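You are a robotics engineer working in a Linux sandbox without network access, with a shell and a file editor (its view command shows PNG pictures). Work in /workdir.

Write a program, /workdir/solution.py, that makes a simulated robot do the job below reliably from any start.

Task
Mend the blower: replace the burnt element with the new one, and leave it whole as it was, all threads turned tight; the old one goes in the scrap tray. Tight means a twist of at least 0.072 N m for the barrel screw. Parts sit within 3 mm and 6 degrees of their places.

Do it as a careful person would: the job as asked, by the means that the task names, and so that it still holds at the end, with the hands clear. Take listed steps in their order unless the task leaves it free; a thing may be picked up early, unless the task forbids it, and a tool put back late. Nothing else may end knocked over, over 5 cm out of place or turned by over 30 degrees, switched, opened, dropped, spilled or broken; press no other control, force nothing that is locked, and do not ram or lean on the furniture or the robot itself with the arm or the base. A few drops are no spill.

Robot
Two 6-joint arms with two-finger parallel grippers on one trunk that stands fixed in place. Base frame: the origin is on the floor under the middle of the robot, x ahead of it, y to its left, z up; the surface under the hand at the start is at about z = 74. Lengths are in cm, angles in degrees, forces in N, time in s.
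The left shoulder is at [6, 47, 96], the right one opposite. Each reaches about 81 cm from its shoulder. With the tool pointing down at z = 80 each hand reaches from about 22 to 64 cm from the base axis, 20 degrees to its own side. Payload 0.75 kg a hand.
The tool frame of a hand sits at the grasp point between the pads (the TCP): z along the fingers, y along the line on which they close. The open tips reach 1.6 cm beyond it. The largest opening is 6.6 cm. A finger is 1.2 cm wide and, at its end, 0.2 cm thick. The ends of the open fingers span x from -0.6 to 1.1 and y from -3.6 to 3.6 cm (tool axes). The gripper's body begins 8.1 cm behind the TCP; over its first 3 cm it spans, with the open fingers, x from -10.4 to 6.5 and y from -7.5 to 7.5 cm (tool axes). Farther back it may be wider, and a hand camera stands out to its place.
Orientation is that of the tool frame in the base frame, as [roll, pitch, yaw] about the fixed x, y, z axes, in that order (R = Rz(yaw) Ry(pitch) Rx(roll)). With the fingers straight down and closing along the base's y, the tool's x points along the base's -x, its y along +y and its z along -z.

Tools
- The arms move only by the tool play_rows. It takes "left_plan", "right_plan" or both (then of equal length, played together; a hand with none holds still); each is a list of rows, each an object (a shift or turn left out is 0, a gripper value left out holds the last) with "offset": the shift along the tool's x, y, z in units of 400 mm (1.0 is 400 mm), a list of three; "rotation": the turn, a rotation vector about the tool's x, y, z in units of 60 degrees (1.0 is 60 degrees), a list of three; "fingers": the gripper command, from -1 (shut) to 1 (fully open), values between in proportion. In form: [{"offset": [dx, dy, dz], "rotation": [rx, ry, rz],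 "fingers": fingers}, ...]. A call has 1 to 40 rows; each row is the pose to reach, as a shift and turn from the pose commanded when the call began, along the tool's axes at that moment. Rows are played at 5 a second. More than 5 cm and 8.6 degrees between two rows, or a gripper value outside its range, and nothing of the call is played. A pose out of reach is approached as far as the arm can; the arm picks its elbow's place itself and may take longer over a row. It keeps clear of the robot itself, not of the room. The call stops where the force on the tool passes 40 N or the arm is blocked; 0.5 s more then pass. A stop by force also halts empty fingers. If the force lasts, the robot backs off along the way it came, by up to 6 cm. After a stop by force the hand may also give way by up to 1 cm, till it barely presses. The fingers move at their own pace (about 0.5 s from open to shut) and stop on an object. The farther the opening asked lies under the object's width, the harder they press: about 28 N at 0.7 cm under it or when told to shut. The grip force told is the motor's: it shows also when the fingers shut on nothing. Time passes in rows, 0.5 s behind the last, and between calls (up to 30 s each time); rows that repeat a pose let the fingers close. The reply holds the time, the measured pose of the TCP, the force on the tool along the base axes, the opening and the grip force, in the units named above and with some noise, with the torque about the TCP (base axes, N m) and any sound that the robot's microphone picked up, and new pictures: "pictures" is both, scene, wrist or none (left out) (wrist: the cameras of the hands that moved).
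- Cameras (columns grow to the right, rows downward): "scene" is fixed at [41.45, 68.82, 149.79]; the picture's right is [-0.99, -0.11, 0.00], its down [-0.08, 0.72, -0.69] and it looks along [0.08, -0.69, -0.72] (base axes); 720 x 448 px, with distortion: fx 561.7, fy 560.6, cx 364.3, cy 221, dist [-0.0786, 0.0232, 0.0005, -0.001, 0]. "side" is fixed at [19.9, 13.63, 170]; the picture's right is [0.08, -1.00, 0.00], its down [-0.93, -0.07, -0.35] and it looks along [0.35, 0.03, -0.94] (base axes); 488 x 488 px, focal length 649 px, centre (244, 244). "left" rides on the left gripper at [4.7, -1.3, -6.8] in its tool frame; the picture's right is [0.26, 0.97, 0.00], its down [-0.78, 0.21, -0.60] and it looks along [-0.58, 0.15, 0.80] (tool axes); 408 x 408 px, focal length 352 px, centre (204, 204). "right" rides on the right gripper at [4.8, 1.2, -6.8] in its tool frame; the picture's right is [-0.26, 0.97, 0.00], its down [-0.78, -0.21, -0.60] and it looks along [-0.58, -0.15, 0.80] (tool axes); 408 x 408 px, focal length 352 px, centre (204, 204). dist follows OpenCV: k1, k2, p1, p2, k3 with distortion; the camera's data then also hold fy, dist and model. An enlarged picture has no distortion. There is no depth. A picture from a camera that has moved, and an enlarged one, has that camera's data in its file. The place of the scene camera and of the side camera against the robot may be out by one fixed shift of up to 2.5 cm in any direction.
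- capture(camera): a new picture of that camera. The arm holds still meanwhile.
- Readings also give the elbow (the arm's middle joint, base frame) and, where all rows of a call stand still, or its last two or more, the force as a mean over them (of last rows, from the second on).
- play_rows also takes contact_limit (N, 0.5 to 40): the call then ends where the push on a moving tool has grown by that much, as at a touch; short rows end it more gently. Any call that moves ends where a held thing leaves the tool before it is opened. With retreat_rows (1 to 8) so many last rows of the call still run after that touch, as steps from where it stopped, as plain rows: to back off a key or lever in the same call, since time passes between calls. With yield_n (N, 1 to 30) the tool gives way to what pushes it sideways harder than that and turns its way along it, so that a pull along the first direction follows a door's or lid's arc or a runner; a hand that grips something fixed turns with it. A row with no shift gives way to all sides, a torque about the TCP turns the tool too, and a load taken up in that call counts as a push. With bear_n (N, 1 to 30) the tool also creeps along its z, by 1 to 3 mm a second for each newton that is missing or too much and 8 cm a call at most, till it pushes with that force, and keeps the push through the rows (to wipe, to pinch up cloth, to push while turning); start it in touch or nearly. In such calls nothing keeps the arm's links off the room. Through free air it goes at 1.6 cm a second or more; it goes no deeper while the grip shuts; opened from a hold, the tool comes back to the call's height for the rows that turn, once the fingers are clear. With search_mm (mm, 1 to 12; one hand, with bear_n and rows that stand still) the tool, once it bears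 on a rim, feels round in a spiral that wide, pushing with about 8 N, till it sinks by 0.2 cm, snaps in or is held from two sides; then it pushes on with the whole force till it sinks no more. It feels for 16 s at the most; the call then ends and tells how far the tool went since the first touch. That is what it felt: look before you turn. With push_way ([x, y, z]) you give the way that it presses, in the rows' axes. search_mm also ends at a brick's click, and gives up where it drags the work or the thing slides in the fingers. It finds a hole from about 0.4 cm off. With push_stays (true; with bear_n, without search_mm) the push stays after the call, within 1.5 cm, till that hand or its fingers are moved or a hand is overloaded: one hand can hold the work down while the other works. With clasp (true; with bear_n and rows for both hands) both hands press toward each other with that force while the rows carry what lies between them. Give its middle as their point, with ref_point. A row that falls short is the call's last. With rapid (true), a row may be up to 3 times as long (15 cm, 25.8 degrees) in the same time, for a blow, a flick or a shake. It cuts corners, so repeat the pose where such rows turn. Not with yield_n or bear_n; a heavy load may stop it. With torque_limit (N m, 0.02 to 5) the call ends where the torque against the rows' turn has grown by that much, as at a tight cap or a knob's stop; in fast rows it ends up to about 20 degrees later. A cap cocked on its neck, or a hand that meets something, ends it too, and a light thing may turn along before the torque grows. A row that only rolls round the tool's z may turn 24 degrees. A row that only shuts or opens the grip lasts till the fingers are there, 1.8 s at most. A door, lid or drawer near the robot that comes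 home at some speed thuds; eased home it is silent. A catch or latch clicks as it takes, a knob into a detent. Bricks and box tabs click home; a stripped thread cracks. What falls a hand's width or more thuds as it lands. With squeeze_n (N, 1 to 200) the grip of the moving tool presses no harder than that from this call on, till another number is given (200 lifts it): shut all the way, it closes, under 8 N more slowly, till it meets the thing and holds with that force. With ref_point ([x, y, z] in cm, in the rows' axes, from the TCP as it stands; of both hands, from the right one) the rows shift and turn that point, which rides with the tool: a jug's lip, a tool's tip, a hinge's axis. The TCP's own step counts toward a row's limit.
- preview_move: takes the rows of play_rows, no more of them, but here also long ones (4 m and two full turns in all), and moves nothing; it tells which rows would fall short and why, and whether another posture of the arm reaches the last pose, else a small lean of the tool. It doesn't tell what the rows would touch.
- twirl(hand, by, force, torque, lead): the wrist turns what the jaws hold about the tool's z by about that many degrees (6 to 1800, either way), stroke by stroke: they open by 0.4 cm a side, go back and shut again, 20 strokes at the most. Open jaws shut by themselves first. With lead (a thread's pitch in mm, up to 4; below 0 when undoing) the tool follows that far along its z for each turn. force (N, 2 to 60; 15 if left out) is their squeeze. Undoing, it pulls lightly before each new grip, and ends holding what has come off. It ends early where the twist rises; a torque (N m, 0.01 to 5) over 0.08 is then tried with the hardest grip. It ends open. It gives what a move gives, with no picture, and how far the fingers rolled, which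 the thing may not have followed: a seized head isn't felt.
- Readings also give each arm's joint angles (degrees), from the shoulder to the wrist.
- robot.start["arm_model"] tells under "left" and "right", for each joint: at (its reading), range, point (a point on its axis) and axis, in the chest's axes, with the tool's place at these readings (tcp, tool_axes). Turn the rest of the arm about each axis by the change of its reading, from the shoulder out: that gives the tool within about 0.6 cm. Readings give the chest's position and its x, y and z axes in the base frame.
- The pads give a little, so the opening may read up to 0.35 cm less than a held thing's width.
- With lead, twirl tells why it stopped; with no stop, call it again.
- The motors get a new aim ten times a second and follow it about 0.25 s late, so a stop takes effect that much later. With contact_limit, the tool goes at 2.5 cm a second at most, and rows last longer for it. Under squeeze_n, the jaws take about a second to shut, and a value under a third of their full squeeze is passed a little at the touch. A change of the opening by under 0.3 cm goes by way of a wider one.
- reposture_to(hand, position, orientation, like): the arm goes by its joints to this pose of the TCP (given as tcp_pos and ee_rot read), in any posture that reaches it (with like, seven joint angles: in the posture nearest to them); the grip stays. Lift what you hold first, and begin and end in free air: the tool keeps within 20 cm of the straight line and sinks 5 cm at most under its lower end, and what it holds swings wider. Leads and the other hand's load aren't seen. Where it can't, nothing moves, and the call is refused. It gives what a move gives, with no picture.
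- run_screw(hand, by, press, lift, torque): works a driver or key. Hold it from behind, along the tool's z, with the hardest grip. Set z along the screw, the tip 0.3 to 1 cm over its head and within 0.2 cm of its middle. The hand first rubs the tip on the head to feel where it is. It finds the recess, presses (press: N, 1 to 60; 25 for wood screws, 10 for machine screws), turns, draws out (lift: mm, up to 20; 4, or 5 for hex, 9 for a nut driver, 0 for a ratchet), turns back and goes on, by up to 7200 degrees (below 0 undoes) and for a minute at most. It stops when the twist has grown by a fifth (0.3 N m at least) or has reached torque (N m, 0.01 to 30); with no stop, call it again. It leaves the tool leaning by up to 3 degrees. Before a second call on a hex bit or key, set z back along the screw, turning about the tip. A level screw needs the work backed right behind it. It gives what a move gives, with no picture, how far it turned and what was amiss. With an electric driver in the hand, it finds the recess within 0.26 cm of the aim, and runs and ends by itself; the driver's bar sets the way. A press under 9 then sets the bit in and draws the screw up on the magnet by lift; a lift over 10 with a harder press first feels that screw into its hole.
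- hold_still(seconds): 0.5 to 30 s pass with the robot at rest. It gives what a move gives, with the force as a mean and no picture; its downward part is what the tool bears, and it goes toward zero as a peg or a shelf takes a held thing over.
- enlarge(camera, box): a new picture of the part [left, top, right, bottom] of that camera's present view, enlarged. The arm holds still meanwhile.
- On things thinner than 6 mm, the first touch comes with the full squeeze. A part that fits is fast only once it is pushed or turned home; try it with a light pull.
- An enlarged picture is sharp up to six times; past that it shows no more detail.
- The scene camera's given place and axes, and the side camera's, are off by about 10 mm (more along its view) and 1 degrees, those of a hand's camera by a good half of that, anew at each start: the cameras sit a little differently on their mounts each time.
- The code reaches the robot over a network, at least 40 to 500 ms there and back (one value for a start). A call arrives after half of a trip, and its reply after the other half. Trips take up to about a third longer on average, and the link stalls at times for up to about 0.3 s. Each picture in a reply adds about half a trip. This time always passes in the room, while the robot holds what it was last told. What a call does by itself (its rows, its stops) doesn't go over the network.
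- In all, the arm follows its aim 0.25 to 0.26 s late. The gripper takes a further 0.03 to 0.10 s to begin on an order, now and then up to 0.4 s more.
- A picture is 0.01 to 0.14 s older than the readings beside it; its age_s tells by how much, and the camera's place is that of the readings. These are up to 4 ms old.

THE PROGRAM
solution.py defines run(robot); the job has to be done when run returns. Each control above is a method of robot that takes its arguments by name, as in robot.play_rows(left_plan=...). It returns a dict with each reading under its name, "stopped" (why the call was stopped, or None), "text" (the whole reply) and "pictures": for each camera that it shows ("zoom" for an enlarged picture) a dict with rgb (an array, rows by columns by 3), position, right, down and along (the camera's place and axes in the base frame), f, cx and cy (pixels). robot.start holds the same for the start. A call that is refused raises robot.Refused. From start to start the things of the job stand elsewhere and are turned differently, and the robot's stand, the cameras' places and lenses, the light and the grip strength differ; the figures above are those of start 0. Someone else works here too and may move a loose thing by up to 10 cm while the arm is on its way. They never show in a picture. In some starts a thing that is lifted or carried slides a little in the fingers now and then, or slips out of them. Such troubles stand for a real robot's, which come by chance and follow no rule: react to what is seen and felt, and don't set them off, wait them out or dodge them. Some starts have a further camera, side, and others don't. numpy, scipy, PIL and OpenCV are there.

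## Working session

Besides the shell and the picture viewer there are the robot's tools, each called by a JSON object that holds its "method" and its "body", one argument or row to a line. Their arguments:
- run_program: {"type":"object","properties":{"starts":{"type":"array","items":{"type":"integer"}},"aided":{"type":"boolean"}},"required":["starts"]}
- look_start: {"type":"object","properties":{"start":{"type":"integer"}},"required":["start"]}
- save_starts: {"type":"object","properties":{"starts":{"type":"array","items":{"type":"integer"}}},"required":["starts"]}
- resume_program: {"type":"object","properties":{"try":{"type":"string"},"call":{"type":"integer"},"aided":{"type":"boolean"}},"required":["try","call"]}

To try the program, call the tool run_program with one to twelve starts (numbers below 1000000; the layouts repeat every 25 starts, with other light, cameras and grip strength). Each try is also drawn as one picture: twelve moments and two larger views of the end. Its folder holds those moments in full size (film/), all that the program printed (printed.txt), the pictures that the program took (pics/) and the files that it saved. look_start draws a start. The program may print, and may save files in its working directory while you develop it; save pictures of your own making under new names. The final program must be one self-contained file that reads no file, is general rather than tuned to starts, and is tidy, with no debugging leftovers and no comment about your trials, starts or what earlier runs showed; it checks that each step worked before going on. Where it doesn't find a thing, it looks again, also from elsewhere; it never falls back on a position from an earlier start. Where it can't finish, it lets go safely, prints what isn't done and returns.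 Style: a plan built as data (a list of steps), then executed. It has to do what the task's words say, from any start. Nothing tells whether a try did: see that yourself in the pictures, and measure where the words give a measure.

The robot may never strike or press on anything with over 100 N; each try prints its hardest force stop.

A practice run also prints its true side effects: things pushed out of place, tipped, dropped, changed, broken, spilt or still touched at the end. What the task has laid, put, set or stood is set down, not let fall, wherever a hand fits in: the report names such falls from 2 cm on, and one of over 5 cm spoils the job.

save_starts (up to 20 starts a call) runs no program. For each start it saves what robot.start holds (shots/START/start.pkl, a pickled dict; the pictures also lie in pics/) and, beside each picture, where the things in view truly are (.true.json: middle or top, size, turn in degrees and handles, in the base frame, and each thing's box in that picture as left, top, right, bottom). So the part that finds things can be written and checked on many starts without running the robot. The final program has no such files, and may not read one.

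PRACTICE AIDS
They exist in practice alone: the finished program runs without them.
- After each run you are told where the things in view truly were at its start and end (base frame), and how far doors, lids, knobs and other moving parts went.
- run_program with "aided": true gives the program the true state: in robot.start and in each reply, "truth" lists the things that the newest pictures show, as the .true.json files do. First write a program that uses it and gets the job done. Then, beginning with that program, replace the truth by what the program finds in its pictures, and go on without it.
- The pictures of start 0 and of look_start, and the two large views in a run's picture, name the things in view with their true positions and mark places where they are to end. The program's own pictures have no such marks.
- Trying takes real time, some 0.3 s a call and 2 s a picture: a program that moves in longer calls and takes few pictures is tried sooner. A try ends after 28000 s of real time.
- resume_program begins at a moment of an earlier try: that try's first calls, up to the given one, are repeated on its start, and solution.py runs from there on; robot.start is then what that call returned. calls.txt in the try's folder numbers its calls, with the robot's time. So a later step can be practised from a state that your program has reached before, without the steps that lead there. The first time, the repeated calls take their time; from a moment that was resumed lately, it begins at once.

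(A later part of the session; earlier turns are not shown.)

View /workdir/runs/085_start203/film.png

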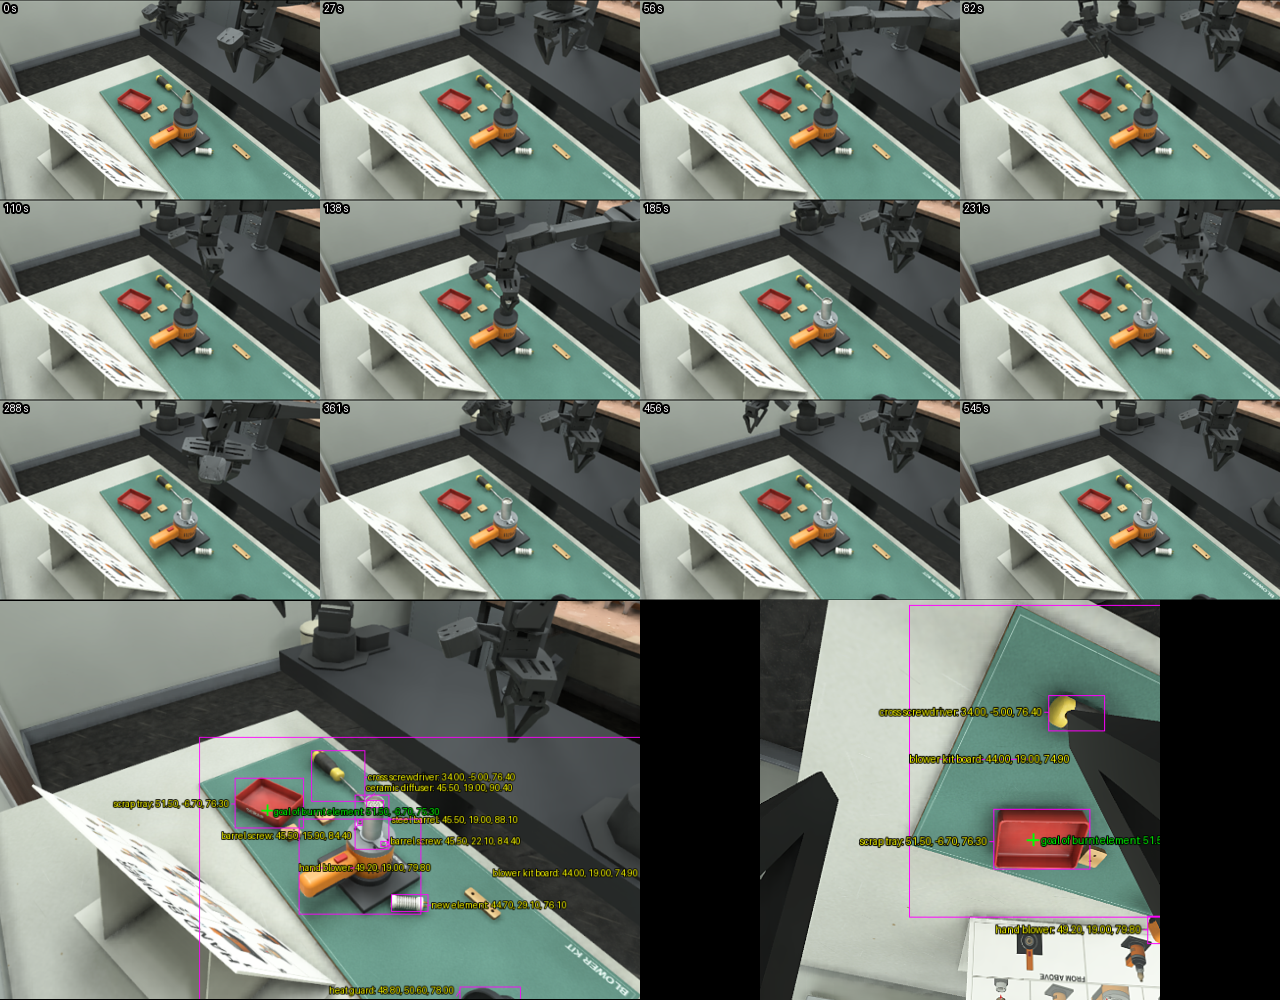

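```bash
cd /workdir; ls dev/src; wc -l dev/src/*; cmp solution.py dev/solution_085.py && echo same; cat dev/src/j_job.py
```

```text
a_motion.py
b_arm.py
c_shapes.py
d_models.py
e_vision.py
f_world.py
g_room.py
h_look.py
i_hands.py
j_job.py
   211 dev/src/a_motion.py
   220 dev/src/b_arm.py
   119 dev/src/c_shapes.py
   132 dev/src/d_models.py
   188 dev/src/e_vision.py
   270 dev/src/f_world.py
    86 dev/src/g_room.py
   229 dev/src/h_look.py
   411 dev/src/i_hands.py
   458 dev/src/j_job.py
  2324 total
same


# ---------------------------------------------------------------- the job

# For each part: the height of its foot where it meets what it goes onto, how widely it feels about
# there at the first try, and whether it snaps in.
Fit = collections.namedtuple("Fit", "entry search snaps")
FITS = {"new element": Fit(0.9, 0.22, True), "sleeve": Fit(5.2, 0, False), "barrel": Fit(6.8, 0, False),
        "guard": Fit(4.8, 0, False), "nozzle": Fit(7.5, 0, True)}
NUDGED = vec(0.06, 0.06, 0.005, 0.02, 0.02, 0.6)
SEATED = vec(0.03, 0.03, 0.03, 0.3, 0.3, 0.7)
# The height of the bit in a tight screw, how far a screw rises until it is free, and how far in one stroke.
BIT_HEIGHT, THREAD, RISE = 0.56, 0.47, 0.055
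STROKE, TIGHT_TORQUE = 270, 0.18
# The height of a tight screw's top.
HEAD_HEIGHT = 0.77
UNDO_SCREWS = [("undo", 0), ("undo", 1), ("put_back", "driver")]


class Job(Hands):
    """The steps of the repair. Each may be called again after it has failed."""

    def __init__(self, robot):
        super().__init__(robot)
        self.levels = [BIT_HEIGHT] * len(SCREW_HOLES)

    def stack_height(self):
        return max([part.p[2] + part.model.top for part in self.world.riders(self.blower)], default=0)

    def height_of(self, thing):
        return self.world.relative(thing, self.blower)[0][2]

    def look_at_blower(self, around=None, width=None):
        """The left camera learns where the blower and its outermost part are."""
        arm, world = self.left, self.world
        self.view = world.snap(arm, around, width)
        world.make_out(arm, self.view, self.blower, (NUDGED, 10 * NUDGED), ORIGIN, 0.4)
        world.observe(arm, self.view, self.board)
        return [world.observe(arm, self.view, part) for part in world.riders(self.blower)[-1:]]

    def shows_on_top(self):
        return min(self.look_at_blower()) > self.world.enough()

    def gauge(self, thing, play=IN_JAWS):
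        """Learns how the held part stands to the blower; returns the height of its foot."""
        self.regard(thing, play)
        self.look_at_blower()
        self.world.observe(self.left, self.view, thing)
        return self.height_of(thing)

    def pull_off(self, thing):
        """Grips the outermost part and draws it straight up until it is free."""
        def look(_):
            if not self.shows_on_top():
                raise Trouble(f"the {thing.name} does not show on the blower")

        arm, rested = self.left, (thing.p, thing.R)
        self.stand_by(self.right)
        self.grip_from_above(thing, look)
        p, R = arm.pose()
        for lift in (0.7, 1.3):
            for _ in range(5):
                if arm.pose()[0][2] < p[2] + lift:
                    arm.push(0.5 * Z)
            if self.gauge(thing, IN_JAWS * (1, 1, 5, 1, 1, 1)) > SEATS[thing.name] + 0.4:
                break
        else:
            self.release(thing, self.blower, *rested, SEATED)
            raise Trouble(f"the {thing.name} does not come off", UNDO_SCREWS if thing.name == "barrel" else ())
        arm.move(p + (self.stack_height() - SEATS[thing.name] + 2.2) * Z, R, step=0.9)
        if thing.name == "sleeve" and not self.shows_in_jaws(thing):
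            self.return_diffuser(thing)
        self.regard(thing)

    def return_diffuser(self, sleeve):
        """If the sleeve has slid back and the fingertips have caught the diffuser alone, sets that on it again."""
        held = sleeve.p
        sleeve.model, sleeve.p = DIFFUSER, held + (DIFFUSER.top - HOLDS["sleeve"].behind + FINGERTIP - 0.5) * Z
        try:
            if not self.shows_in_jaws(sleeve, SLID):
                sleeve.p = held
                return
            R = self.world.relative(sleeve, self.blower)[1]
            R = swing(R[:, 2], Z) @ R
            for width in (0.12, 0.2, 0.26):
                self.steer(sleeve, R, 1, Arm.go, step=0.7)
                self.gauge(sleeve)
                self.steer(sleeve, R, 0.9, Arm.settle, within=0.05)
                self.wriggle(sleeve, R, 0.75, -0.1, width)
                if self.is_down(sleeve):
                    break
        finally:
            sleeve.model = MODELS["sleeve"]
        self.release(sleeve, self.blower, ORIGIN, UPRIGHT, SEATED)
        raise Trouble("the sleeve has slid out of the jaws")

    def take_off(self, name):
        """Takes a part off and stands it aside."""
        thing = self.world[name]
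        if thing.p is None:
            self.locate(thing)
        if thing.parent is self.blower:
            self.pull_off(thing)
        if thing.parent is self.left:
            self.park(thing)

    def is_in_tray(self, thing):
        p, R = self.world.relative(thing, self.world["tray"])
        return thing.parent is self.board and np.all(np.abs(p + R @ thing.model.middle) < (5.5, 4, 3))

    def scrap(self, name):
        thing, tray = self.world[name], self.world["tray"]
        self.find(tray.name)
        if thing.p is None:
            self.locate(thing)
        if self.is_in_tray(thing):
            return
        self.fetch(thing, self.right)
        self.stand_by(self.left)
        self.face(self.right, self.world.place_of(tray), 30)
        self.check_on(self.right, tray)
        spots = [(tray.p + tray.R @ (x, y, 0)) * (1, 1, 0) for y in (0, -0.9, 0.9) for x in (0, -1.2, 1.2, -2.4, 2.4)]
        self.lay_down(thing, spots, TRAY_FLOOR, look=[tray])
        self.forget(thing)
        self.seek(thing)
        if not self.is_in_tray(thing):
            raise Trouble(f"the {name} is not in the tray")

    def steer(self, thing, R, height, how, **options):
        """Brings the foot of the held part to this height over the plate."""
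        how(self.left, *self.aim(thing, self.blower, height * Z, R), **options)

    def wriggle(self, thing, R, top, bottom, width):
        """Lowers the held part while it swings about its axis and circles, ever wider up to this width.

        As it bears on something, the arm gives way outward; so the circles lie a little inward.
        """
        arm, poses = self.left, []
        inward = unit((arm.chain.shoulder - self.world.place_of(self.blower)) * (1, 1, 0))
        for row in range(1, 37 if width else 9):
            sunk, swing_width = min(row / 8, 1), width * min((36 - row) / 3, 1)
            place = swing_width * (0.2 + row / 45) * heading(40 * row) + (top + (bottom - top) * sunk) * Z
            at, axes, about = self.aim(thing, self.blower, place, turn(30 * swing_width * np.sin(0.9 * row) * Z) @ R)
            poses.append((at + 0.3 * width * sunk * inward, axes))
        arm.play(arm.through(poses, about), free=False)

    def start_on(self, thing, R):
        """Gets the held part started on what it goes onto; where it catches, it feels about."""
        (entry, search, _), clear = FITS[thing.name], self.stack_height()
        self.steer(thing, R, clear + 3, self.travel)
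        for height in (clear + 1.5, entry + 0.4):
            self.gauge(thing)
            self.steer(thing, R, height, Arm.go, within=0.1, step=1.2)
        for width in (search, 0.16, 0.22, 0.26, 0.22, 0.26):
            self.steer(thing, R, entry + 0.3, Arm.settle)
            self.gauge(thing, IN_JAWS / 2)
            self.steer(thing, R, entry + 0.3, Arm.settle, within=0.05)
            self.wriggle(thing, R, entry + 0.15, entry - 0.45, width)
            if self.gauge(thing, IN_JAWS * (1, 1, 3, 1, 1, 1)) < entry - 0.2:
                return
        raise Trouble(f"the {thing.name} does not go on")

    def is_fast(self):
        """Presses the held part harder until it snaps in; if it is silent, tries it with a light pull."""
        for _ in range(3):
            if not self.link.heard("snap"):
                self.left.push(-0.3 * Z)
        return self.link.heard("snap") or self.left.push(0.1 * Z) + self.left.push(0.35 * Z) < 0.15

    def press_down(self, thing, R):
        for height in (0, -0.3):
            self.steer(thing, R, SEATS[thing.name] + height, Arm.nudge, free=False)

    def is_down(self, thing):
        return self.gauge(thing, IN_JAWS * (1, 1, 3, 1, 1, 1)) < SEATS[thing.name] + 0.2

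    def screw_heads(self, risen, half, roll=0):
        """What the present picture shows where the heads of the barrel's screws are if they stand upright."""
        p, R = self.world.seen_from(self.left, self.world["barrel"])
        return [self.view.patch(p + R @ (hole + (HEAD_HEIGHT + risen) * Z), R @ turn(Z * roll), half)
                for hole in SCREW_HOLES]

    def seat_barrel(self, barrel):
        """Lowers the barrel until both its screws stand in their holes. One that misses is seen to tip over."""
        hanging = None
        for _ in range(8):
            self.steer(barrel, UPRIGHT, 1.3, Arm.go, within=0.2, step=0.7)
            self.gauge(barrel)
            hanging = hanging or [self.screw_heads(0, 0.32, roll) for roll in range(-45, 45, 15)]
            self.steer(barrel, UPRIGHT, 0.95, Arm.settle, within=0.06)
            self.wriggle(barrel, UPRIGHT, 0.85, 0.55, 0.13)
            self.press_down(barrel, UPRIGHT)
            if not self.is_down(barrel):
                continue
            if all(max(cv2.matchTemplate(now, head, cv2.TM_CCOEFF_NORMED).max() for head in before) > 0.56
                   for now, *before in zip(self.screw_heads(THREAD, 0.52), *hanging)):
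                return True
        return False

    def seat(self, thing, R):
        """Takes a part that is started all the way down; returns whether it is home."""
        seat = SEATS[thing.name]
        if self.height_of(thing) > seat + 1.5:
            self.steer(thing, R, seat + 1.2, Arm.move, step=0.7)
            self.gauge(thing)
            self.steer(thing, R, seat + 1.1, Arm.settle, within=0.06)
            self.steer(thing, R, seat + 0.5, Arm.nudge)
        self.press_down(thing, R)
        return self.is_fast() if FITS[thing.name].snaps else self.is_down(thing)

    def put_on(self, name):
        thing, R = self.world[name], UPRIGHT
        self.fetch(thing, self.left)
        if name == "new element":
            self.sight_pins(thing)
            R = self.either_way(thing, ORIGIN, 0)
        self.link.sounds.clear()
        self.start_on(thing, R)
        if not (self.seat_barrel(thing) if name == "barrel" else self.seat(thing, R)):
            raise Trouble(f"the {name} does not go home")
        self.release(thing, self.blower, SEATS[name] * Z, R, SEATED)
        if not self.shows_on_top():
            self.lose(thing, "does not show on its seat")

    def put_back(self, name):
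        thing = self.world[name]
        self.fetch(thing, self.right)
        p, R = self.taken_from[name]
        self.set_down(thing, p, R @ turn(-Z * bearing(-thing.R[2])) @ turn(Z * bearing(R[2])))
        self.stand_by(self.right)

    def steer_bit(self, spot, height, how, **options):
        """Brings the driver's tip to this height over a spot of the plate."""
        place = self.world.place_of(self.blower, spot + height * Z)
        how(self.left, place, frame(-Z, self.left.pose()[1][:, 0]), self.world["driver"].p, **options)

    def carry_bit(self, place):
        self.travel(self.left, place, downward(bearing(self.left.chain.shoulder - place)), self.world["driver"].p)

    def sight_tip(self):
        """Learns just where the driver's tip is, with the plain mat behind it."""
        driver, arm = self.world["driver"], self.left
        spot = self.free_spots(arm, lambda place, free: min(free, 8) - 0.05 * norm(place - arm.chain.shoulder))[0]
        self.carry_bit(self.world.place_of(self.board, spot + 8 * Z))
        self.regard(driver, IN_JAWS * (1, 1, 2, 1, 1, 12))
        self.view = self.world.snap(arm, self.world.place_of(driver), 4.5)
        plays = IN_JAWS * (0.5, 0.5, 0.5, 0.5, 0.5, 5), 2 * IN_JAWS
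        rolls = [(0, roll, 0) for roll in (0, 20, -20, 45)]
        if not self.world.make_out(arm, self.view, driver, plays, self.grip_point(driver), 0.6, rolls):
            raise Trouble("the driver's tip does not show")

    def look_at_bit(self):
        """Learns where the driver's tip is on the blower, and returns that."""
        if min(self.look_at_blower(self.world.place_of(self.world["driver"]), 7)) < 0.3:
            raise Trouble("the barrel does not show beside the driver's tip")
        return self.world.relative(self.world["driver"], self.blower)[0]

    def bring_bit(self, screw):
        """Takes the driver's tip to a screw. A touch on the plate beside it tells how far the tip stands out."""
        driver, beside = self.world["driver"], turn(-50 * Z) @ SCREW_HOLES[screw]
        for _ in range(3):
            self.fetch(driver, self.left)
            self.sight_tip()
            if self.is_held_well(driver):
                break
        self.carry_bit(self.world.place_of(self.blower, beside + 10 * Z))
        for height in (5, 0.9):
            self.look_at_blower()
            self.steer_bit(beside, height, Arm.go, step=2)
        for depth in (0.45, 0.8, 1.15):
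            self.steer_bit(beside, 0.65 - depth, Arm.nudge, free=False)
            self.steer_bit(beside, -depth, Arm.nudge, free=False)
            if self.look_at_bit()[2] > 0.25 - depth:
                self.world.loosen(driver, (0, 0, 0.3, 0, 0, 0))
                self.world.touch(driver, self.blower, beside, (9, 9, 0.01))
                return self.steer_bit(beside, self.levels[screw] + 0.8, Arm.move)
        raise Trouble("the driver's tip does not meet the plate")

    def stroke(self, screw, way):
        """Sets the bit into a screw and swings the wrist once. Returns whether that met the torque."""
        arm, hole, level = self.left, SCREW_HOLES[screw], self.levels[screw]
        is_firm = level < BIT_HEIGHT + 2.5 * RISE
        arm.roll(arm.q[5] - way * STROKE / 2)
        self.steer_bit(hole, level + 0.65, Arm.settle, within=0.15)
        self.look_at_bit()
        for tries_left in (3, 2, 1, 0):
            self.steer_bit(hole, level + 0.6, Arm.settle, within=0.09)
            self.steer_bit(hole, level + 0.2, Arm.nudge)
            self.steer_bit(hole, level - (0.45 if is_firm or way > 0 else 0.2), Arm.nudge, free=False)
            miss = self.world.relative(self.world["driver"], self.blower)[0] - hole - level * Z
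            if norm(miss[:2]) < 0.18 and miss[2] < 0.18 or not tries_left:
                break
            self.lift_bit(screw)
        limit = TIGHT_TORQUE * (2 if is_firm and way < 0 else 1)
        return (arm.roll(way * STROKE, 12 if is_firm else 22, torque_limit=limit)
                and arm.roll(way * min(40, 170 - abs(arm.q[5])), 8, torque_limit=limit))

    def lift_bit(self, screw):
        arm, driver = self.left, self.world["driver"]
        height = self.height_of(driver)
        arm.nudge(arm.point(driver.p) + 0.8 * Z, arm.pose()[1], driver.p)
        if self.height_of(driver) < height + 0.55:
            self.steer_bit(SCREW_HOLES[screw], height + 0.8, Arm.nudge)

    def drive(self, screw, way, is_done):
        """Works a screw, stroke by stroke. The bit's height tells if it sat in the screw, and how far that is out."""
        driver, hole, levels, doubts = self.world["driver"], SCREW_HOLES[screw], [], 0
        self.bring_bit(screw)
        for _ in range(20):
            resists = self.stroke(screw, way)
            tip = self.look_at_bit() - hole
            sat = (norm(tip[:2]) < 0.35 and -0.2 < tip[2] - BIT_HEIGHT < THREAD + 0.2
                   and abs(tip[2] - self.levels[screw] + way * RISE / 2) < 0.14 + RISE * doubts)
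            doubts = 0 if sat else doubts + 1
            if sat:
                self.world.loosen(driver, (0, 0, 0, 0.1, 0.4, 0), self.grip_point(driver))
                self.world.touch(driver, self.blower, hole, (0.05, 0.05, 9))
                self.levels[screw] = self.height_of(driver)
                levels.append(self.levels[screw])
            self.lift_bit(screw)
            done = sat and is_done(self.levels[screw] - BIT_HEIGHT, resists, levels)
            if done or resists or not sat:
                self.steer_bit(hole, 10, Arm.move)
                if done:
                    return
                if doubts > 5:
                    break
                self.bring_bit(screw)
        raise Trouble(f"screw {screw + 1} does not come to its end")

    def undo(self, screw):
        """Turns a screw back until it has risen by its thread and rises no more."""
        def is_free(risen, resists, levels):
            stays = len(levels) > 3 and np.ptp(levels[-4:]) < 1.5 * RISE
            return risen > 0.7 * THREAD and (resists or stays or len(levels) > THREAD / RISE + 1)

        self.drive(screw, -1, is_free)

    def tighten(self, screw):
        """Turns a screw in until it is down and resists with the torque."""
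        self.drive(screw, 1, lambda risen, resists, _: resists and risen < 0.3 * THREAD)

    def clear_hands(self):
        for arm in self.world.arms:
            self.back_off(arm)
            self.stand_by(arm)

    def recover(self):
        """After a setback: notes what has left the jaws, gets the hands clear and looks at the blower again."""
        self.link.call("hold_still", seconds=1)
        for arm in self.world.arms:
            thing = self.held_by(arm)
            if thing is not None and not self.is_gripped(thing):
                self.forget(thing)
            if self.held_by(arm) is None:
                arm.set_fingers(arm.gap + 1.2)
            self.back_off(arm)
            self.world.doubt(arm, LOCAL, 3)
        self.part_hands()
        for arm in self.world.arms:
            if self.held_by(arm) is None:
                arm.set_fingers(arm.OPENING)
        if self.blower.p is not None:
            self.check_blower()

    def put_away(self, hand):
        """Sets down whatever a hand still holds."""
        thing = self.held_by(getattr(self, hand))
        if thing is not None and thing.parent is self.left and angle_between(thing.R[:, 2], -Z) < 45:
            (self.park if RESTS[thing.name][0][1][2, 2] > 0.9 else self.hand_over)(thing)
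        if thing is not None and isinstance(thing.parent, Arm):
            self.lay_handily(thing)

    def let_go(self, hand):
        """The last resort: lowers a hand over a free place until its load rests on the mat, and opens it."""
        arm = getattr(self, hand)
        thing = self.held_by(arm)
        if thing is not None:
            spot = self.free_spots(arm, lambda place, free: min(free, 10) - 0.1 * norm(place - arm.chain.shoulder))[0]
            place, R = self.world.place_of(self.board, spot), arm.pose()[1]
            self.travel(arm, place + Z * (3 - Room(self.world, arm).height(place, R)), R)
            for _ in range(12):
                if arm.push(-0.5 * Z) < 0.2:
                    break
            self.release(thing, self.board, *self.world.relative(thing, self.board), SHIFTED)

    def attempt(self, action, *arguments):
        """Does a step, and returns the trouble if there was one."""
        try:
            getattr(self, action)(*arguments)
        except Trouble as trouble:
            return trouble
        except (ValueError, np.linalg.LinAlgError) as fault:
            return Trouble(f"a reckoning failed ({fault})")
        return None


PLAN = [
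    ("learn_mount", "right"),
    ("learn_mount", "left"),
    ("find_kit",),
    ("survey",),
    ("find", "tray"),
    ("find", "driver"),
    ("find", "new element"),
    ("take_off", "nozzle"),
    ("take_off", "guard"),
    *UNDO_SCREWS,
    ("take_off", "barrel"),
    ("take_off", "sleeve"),
    ("scrap", "burnt element"),
    ("put_on", "new element"),
    ("put_on", "sleeve"),
    ("put_on", "barrel"),
    ("tighten", 0),
    ("tighten", 1),
    ("put_back", "driver"),
    ("put_on", "guard"),
    ("put_on", "nozzle"),
    ("clear_hands",),
]
RETREAT = [("put_away", "left"), ("put_away", "right"), ("let_go", "left"), ("let_go", "right"), ("clear_hands",)]
MOST_SETBACKS = 6


def describe(step):
    return " ".join(map(str, step)).replace("_", " ")


def execute(job, plan):
    """Works through a plan; a step that fails is tried again. Returns the steps that are not done."""
    steps, setbacks = collections.deque(plan), collections.Counter()
    while steps:
        step = steps[0]
        job.world.retries = setbacks[step]
        trouble = job.attempt(*step)
        if trouble is None:
            steps.popleft()
            continue
        print(f"Setback in '{describe(step)}': {trouble}")
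        setbacks[step] += 1
        if job.attempt("recover"):
            job.attempt("recover")
        if setbacks[step] > MOST_SETBACKS:
            break
        steps.extendleft(reversed(trouble.first))
    return steps


def run(robot):
    job = Job(robot)
    left_over = execute(job, PLAN)
    if left_over:
        for step in RETREAT:
            execute(job, [step])
        print("Not done:", "; ".join(map(describe, left_over)))
    else:
        print("The blower is mended.")
```

```bash
cd /workdir; cat runs/085_start203/printed.txt; echo ----; cat runs/085_start208/printed.txt; echo ----; cat runs/085_start224/printed.txt; ls runs/085_start203 runs/085_start203/pics | head -150
```

```text
Setback in 'take off guard': the left arm stopped in row 3 (left hand): the held thing left the tool; the commanded pose is now the measured one
Setback in 'take off guard': the guard is not to be seen
Setback in 'take off guard': the guard is not to be seen
Setback in 'take off guard': the guard is not to be seen
Setback in 'take off guard': the guard is not to be seen
Setback in 'take off guard': the guard is not to be seen
Setback in 'take off guard': the guard is not to be seen
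Not done: take off guard; undo 0; undo 1; put back driver; take off barrel; take off sleeve; scrap burnt element; put on new element; put on sleeve; put on barrel; tighten 0; tighten 1; put back driver; put on guard; put on nozzle; clear hands
----
Setback in 'take off barrel': the left arm stopped in row 8 (left hand): the held thing left the tool; the commanded pose is now the measured one
Setback in 'take off barrel': the left arm stopped in row 8 (left hand): the held thing left the tool; the commanded pose is now the measured one
Setback in 'take off barrel': the left arm stopped in row 8 (left hand): the held thing left the tool; the commanded pose is now the measured one
Setback in 'take off barrel': the left arm stopped in row 8 (left hand): the held thing left the tool; the commanded pose is now the measured one
Setback in 'take off barrel': the left arm stopped in row 8 (left hand): the held thing left the tool; the commanded pose is now the measured one
Setback in 'take off barrel': the left arm stopped in row 8 (left hand): the held thing left the tool; the commanded pose is now the measured one
Setback in 'take off barrel': the left arm stopped in row 8 (left hand): the held thing left the tool; the commanded pose is now the measured one
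Not done: take off barrel; take off sleeve; scrap burnt element; put on new element; put on sleeve; put on barrel; tighten 0; tighten 1; put back driver; put on guard; put on nozzle; clear hands
----
Setback in 'put on new element': the new element does not go on
Setback in 'put on new element': the new element does not go on
Setback in 'put on new element': the new element does not go on
Setback in 'put on new element': the new element does not go on
The blower is mended.
runs/085_start203:
calls.txt
film
film.png
pics
printed.txt
solution.py

runs/085_start203/pics:
000_left.json
000_left.png
000_right.json
000_right.png
000_scene.json
000_scene.png
000_side.json
000_side.png
003_right.json
003_right.png
006_right.json
006_right.png
008_right.json
008_right.png
010_right.json
010_right.png
015_left.json
015_left.png
017_left.json
017_left.png
019_left.json
019_left.png
022_left.json
022_left.png
024_left.json
024_left.png
027_left.json
027_left.png
030_left.json
030_left.png
033_left.json
033_left.png
037_left.json
037_left.png
040_left.json
040_left.png
044_right.json
044_right.png
046_right.json
046_right.png
050_right.json
050_right.png
054_right.json
054_right.png
057_right.json
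057_right.png
059_right.json
059_right.png
062_right.json
062_right.png
066_left.json
066_left.png
068_left.json
068_left.png
071_left.json
071_left.png
073_left.json
073_left.png
077_left.json
077_left.png
079_left.json
079_left.png
081_left.json
081_left.png
086_left.json
086_left.png
087_left.json
087_left.png
089_left.json
089_left.png
093_left.json
093_left.png
095_left.json
095_left.png
106_left.json
106_left.png
112_left.json
112_left.png
114_left.json
114_left.png
119_left.json
119_left.png
120_left.json
120_left.png
122_left.json
122_left.png
134_left.json
134_left.png
136_left.json
136_left.png
137_zoom.json
137_zoom.png
139_left.json
139_left.png
141_left.json
141_left.png
144_left.json
144_left.png
146_left.json
146_left.png
150_right.json
150_right.png
153_left.json
153_left.png
156_left.json
156_left.png
159_left.json
159_left.png
162_right.json
162_right.png
171_left.json
171_left.png
173_left.json
173_left.png
174_zoom.json
174_zoom.png
176_left.json
176_left.png
178_left.json
178_left.png
181_left.json
181_left.png
183_left.json
183_left.png
186_right.json
186_right.png
190_left.json
190_left.png
192_left.json
192_left.png
196_left.json
196_left.png
199_right.json
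199_right.png
208_left.json
208_left.png
210_left.json
210_left.png
211_zoom.json
211_zoom.png
213_left.json
```

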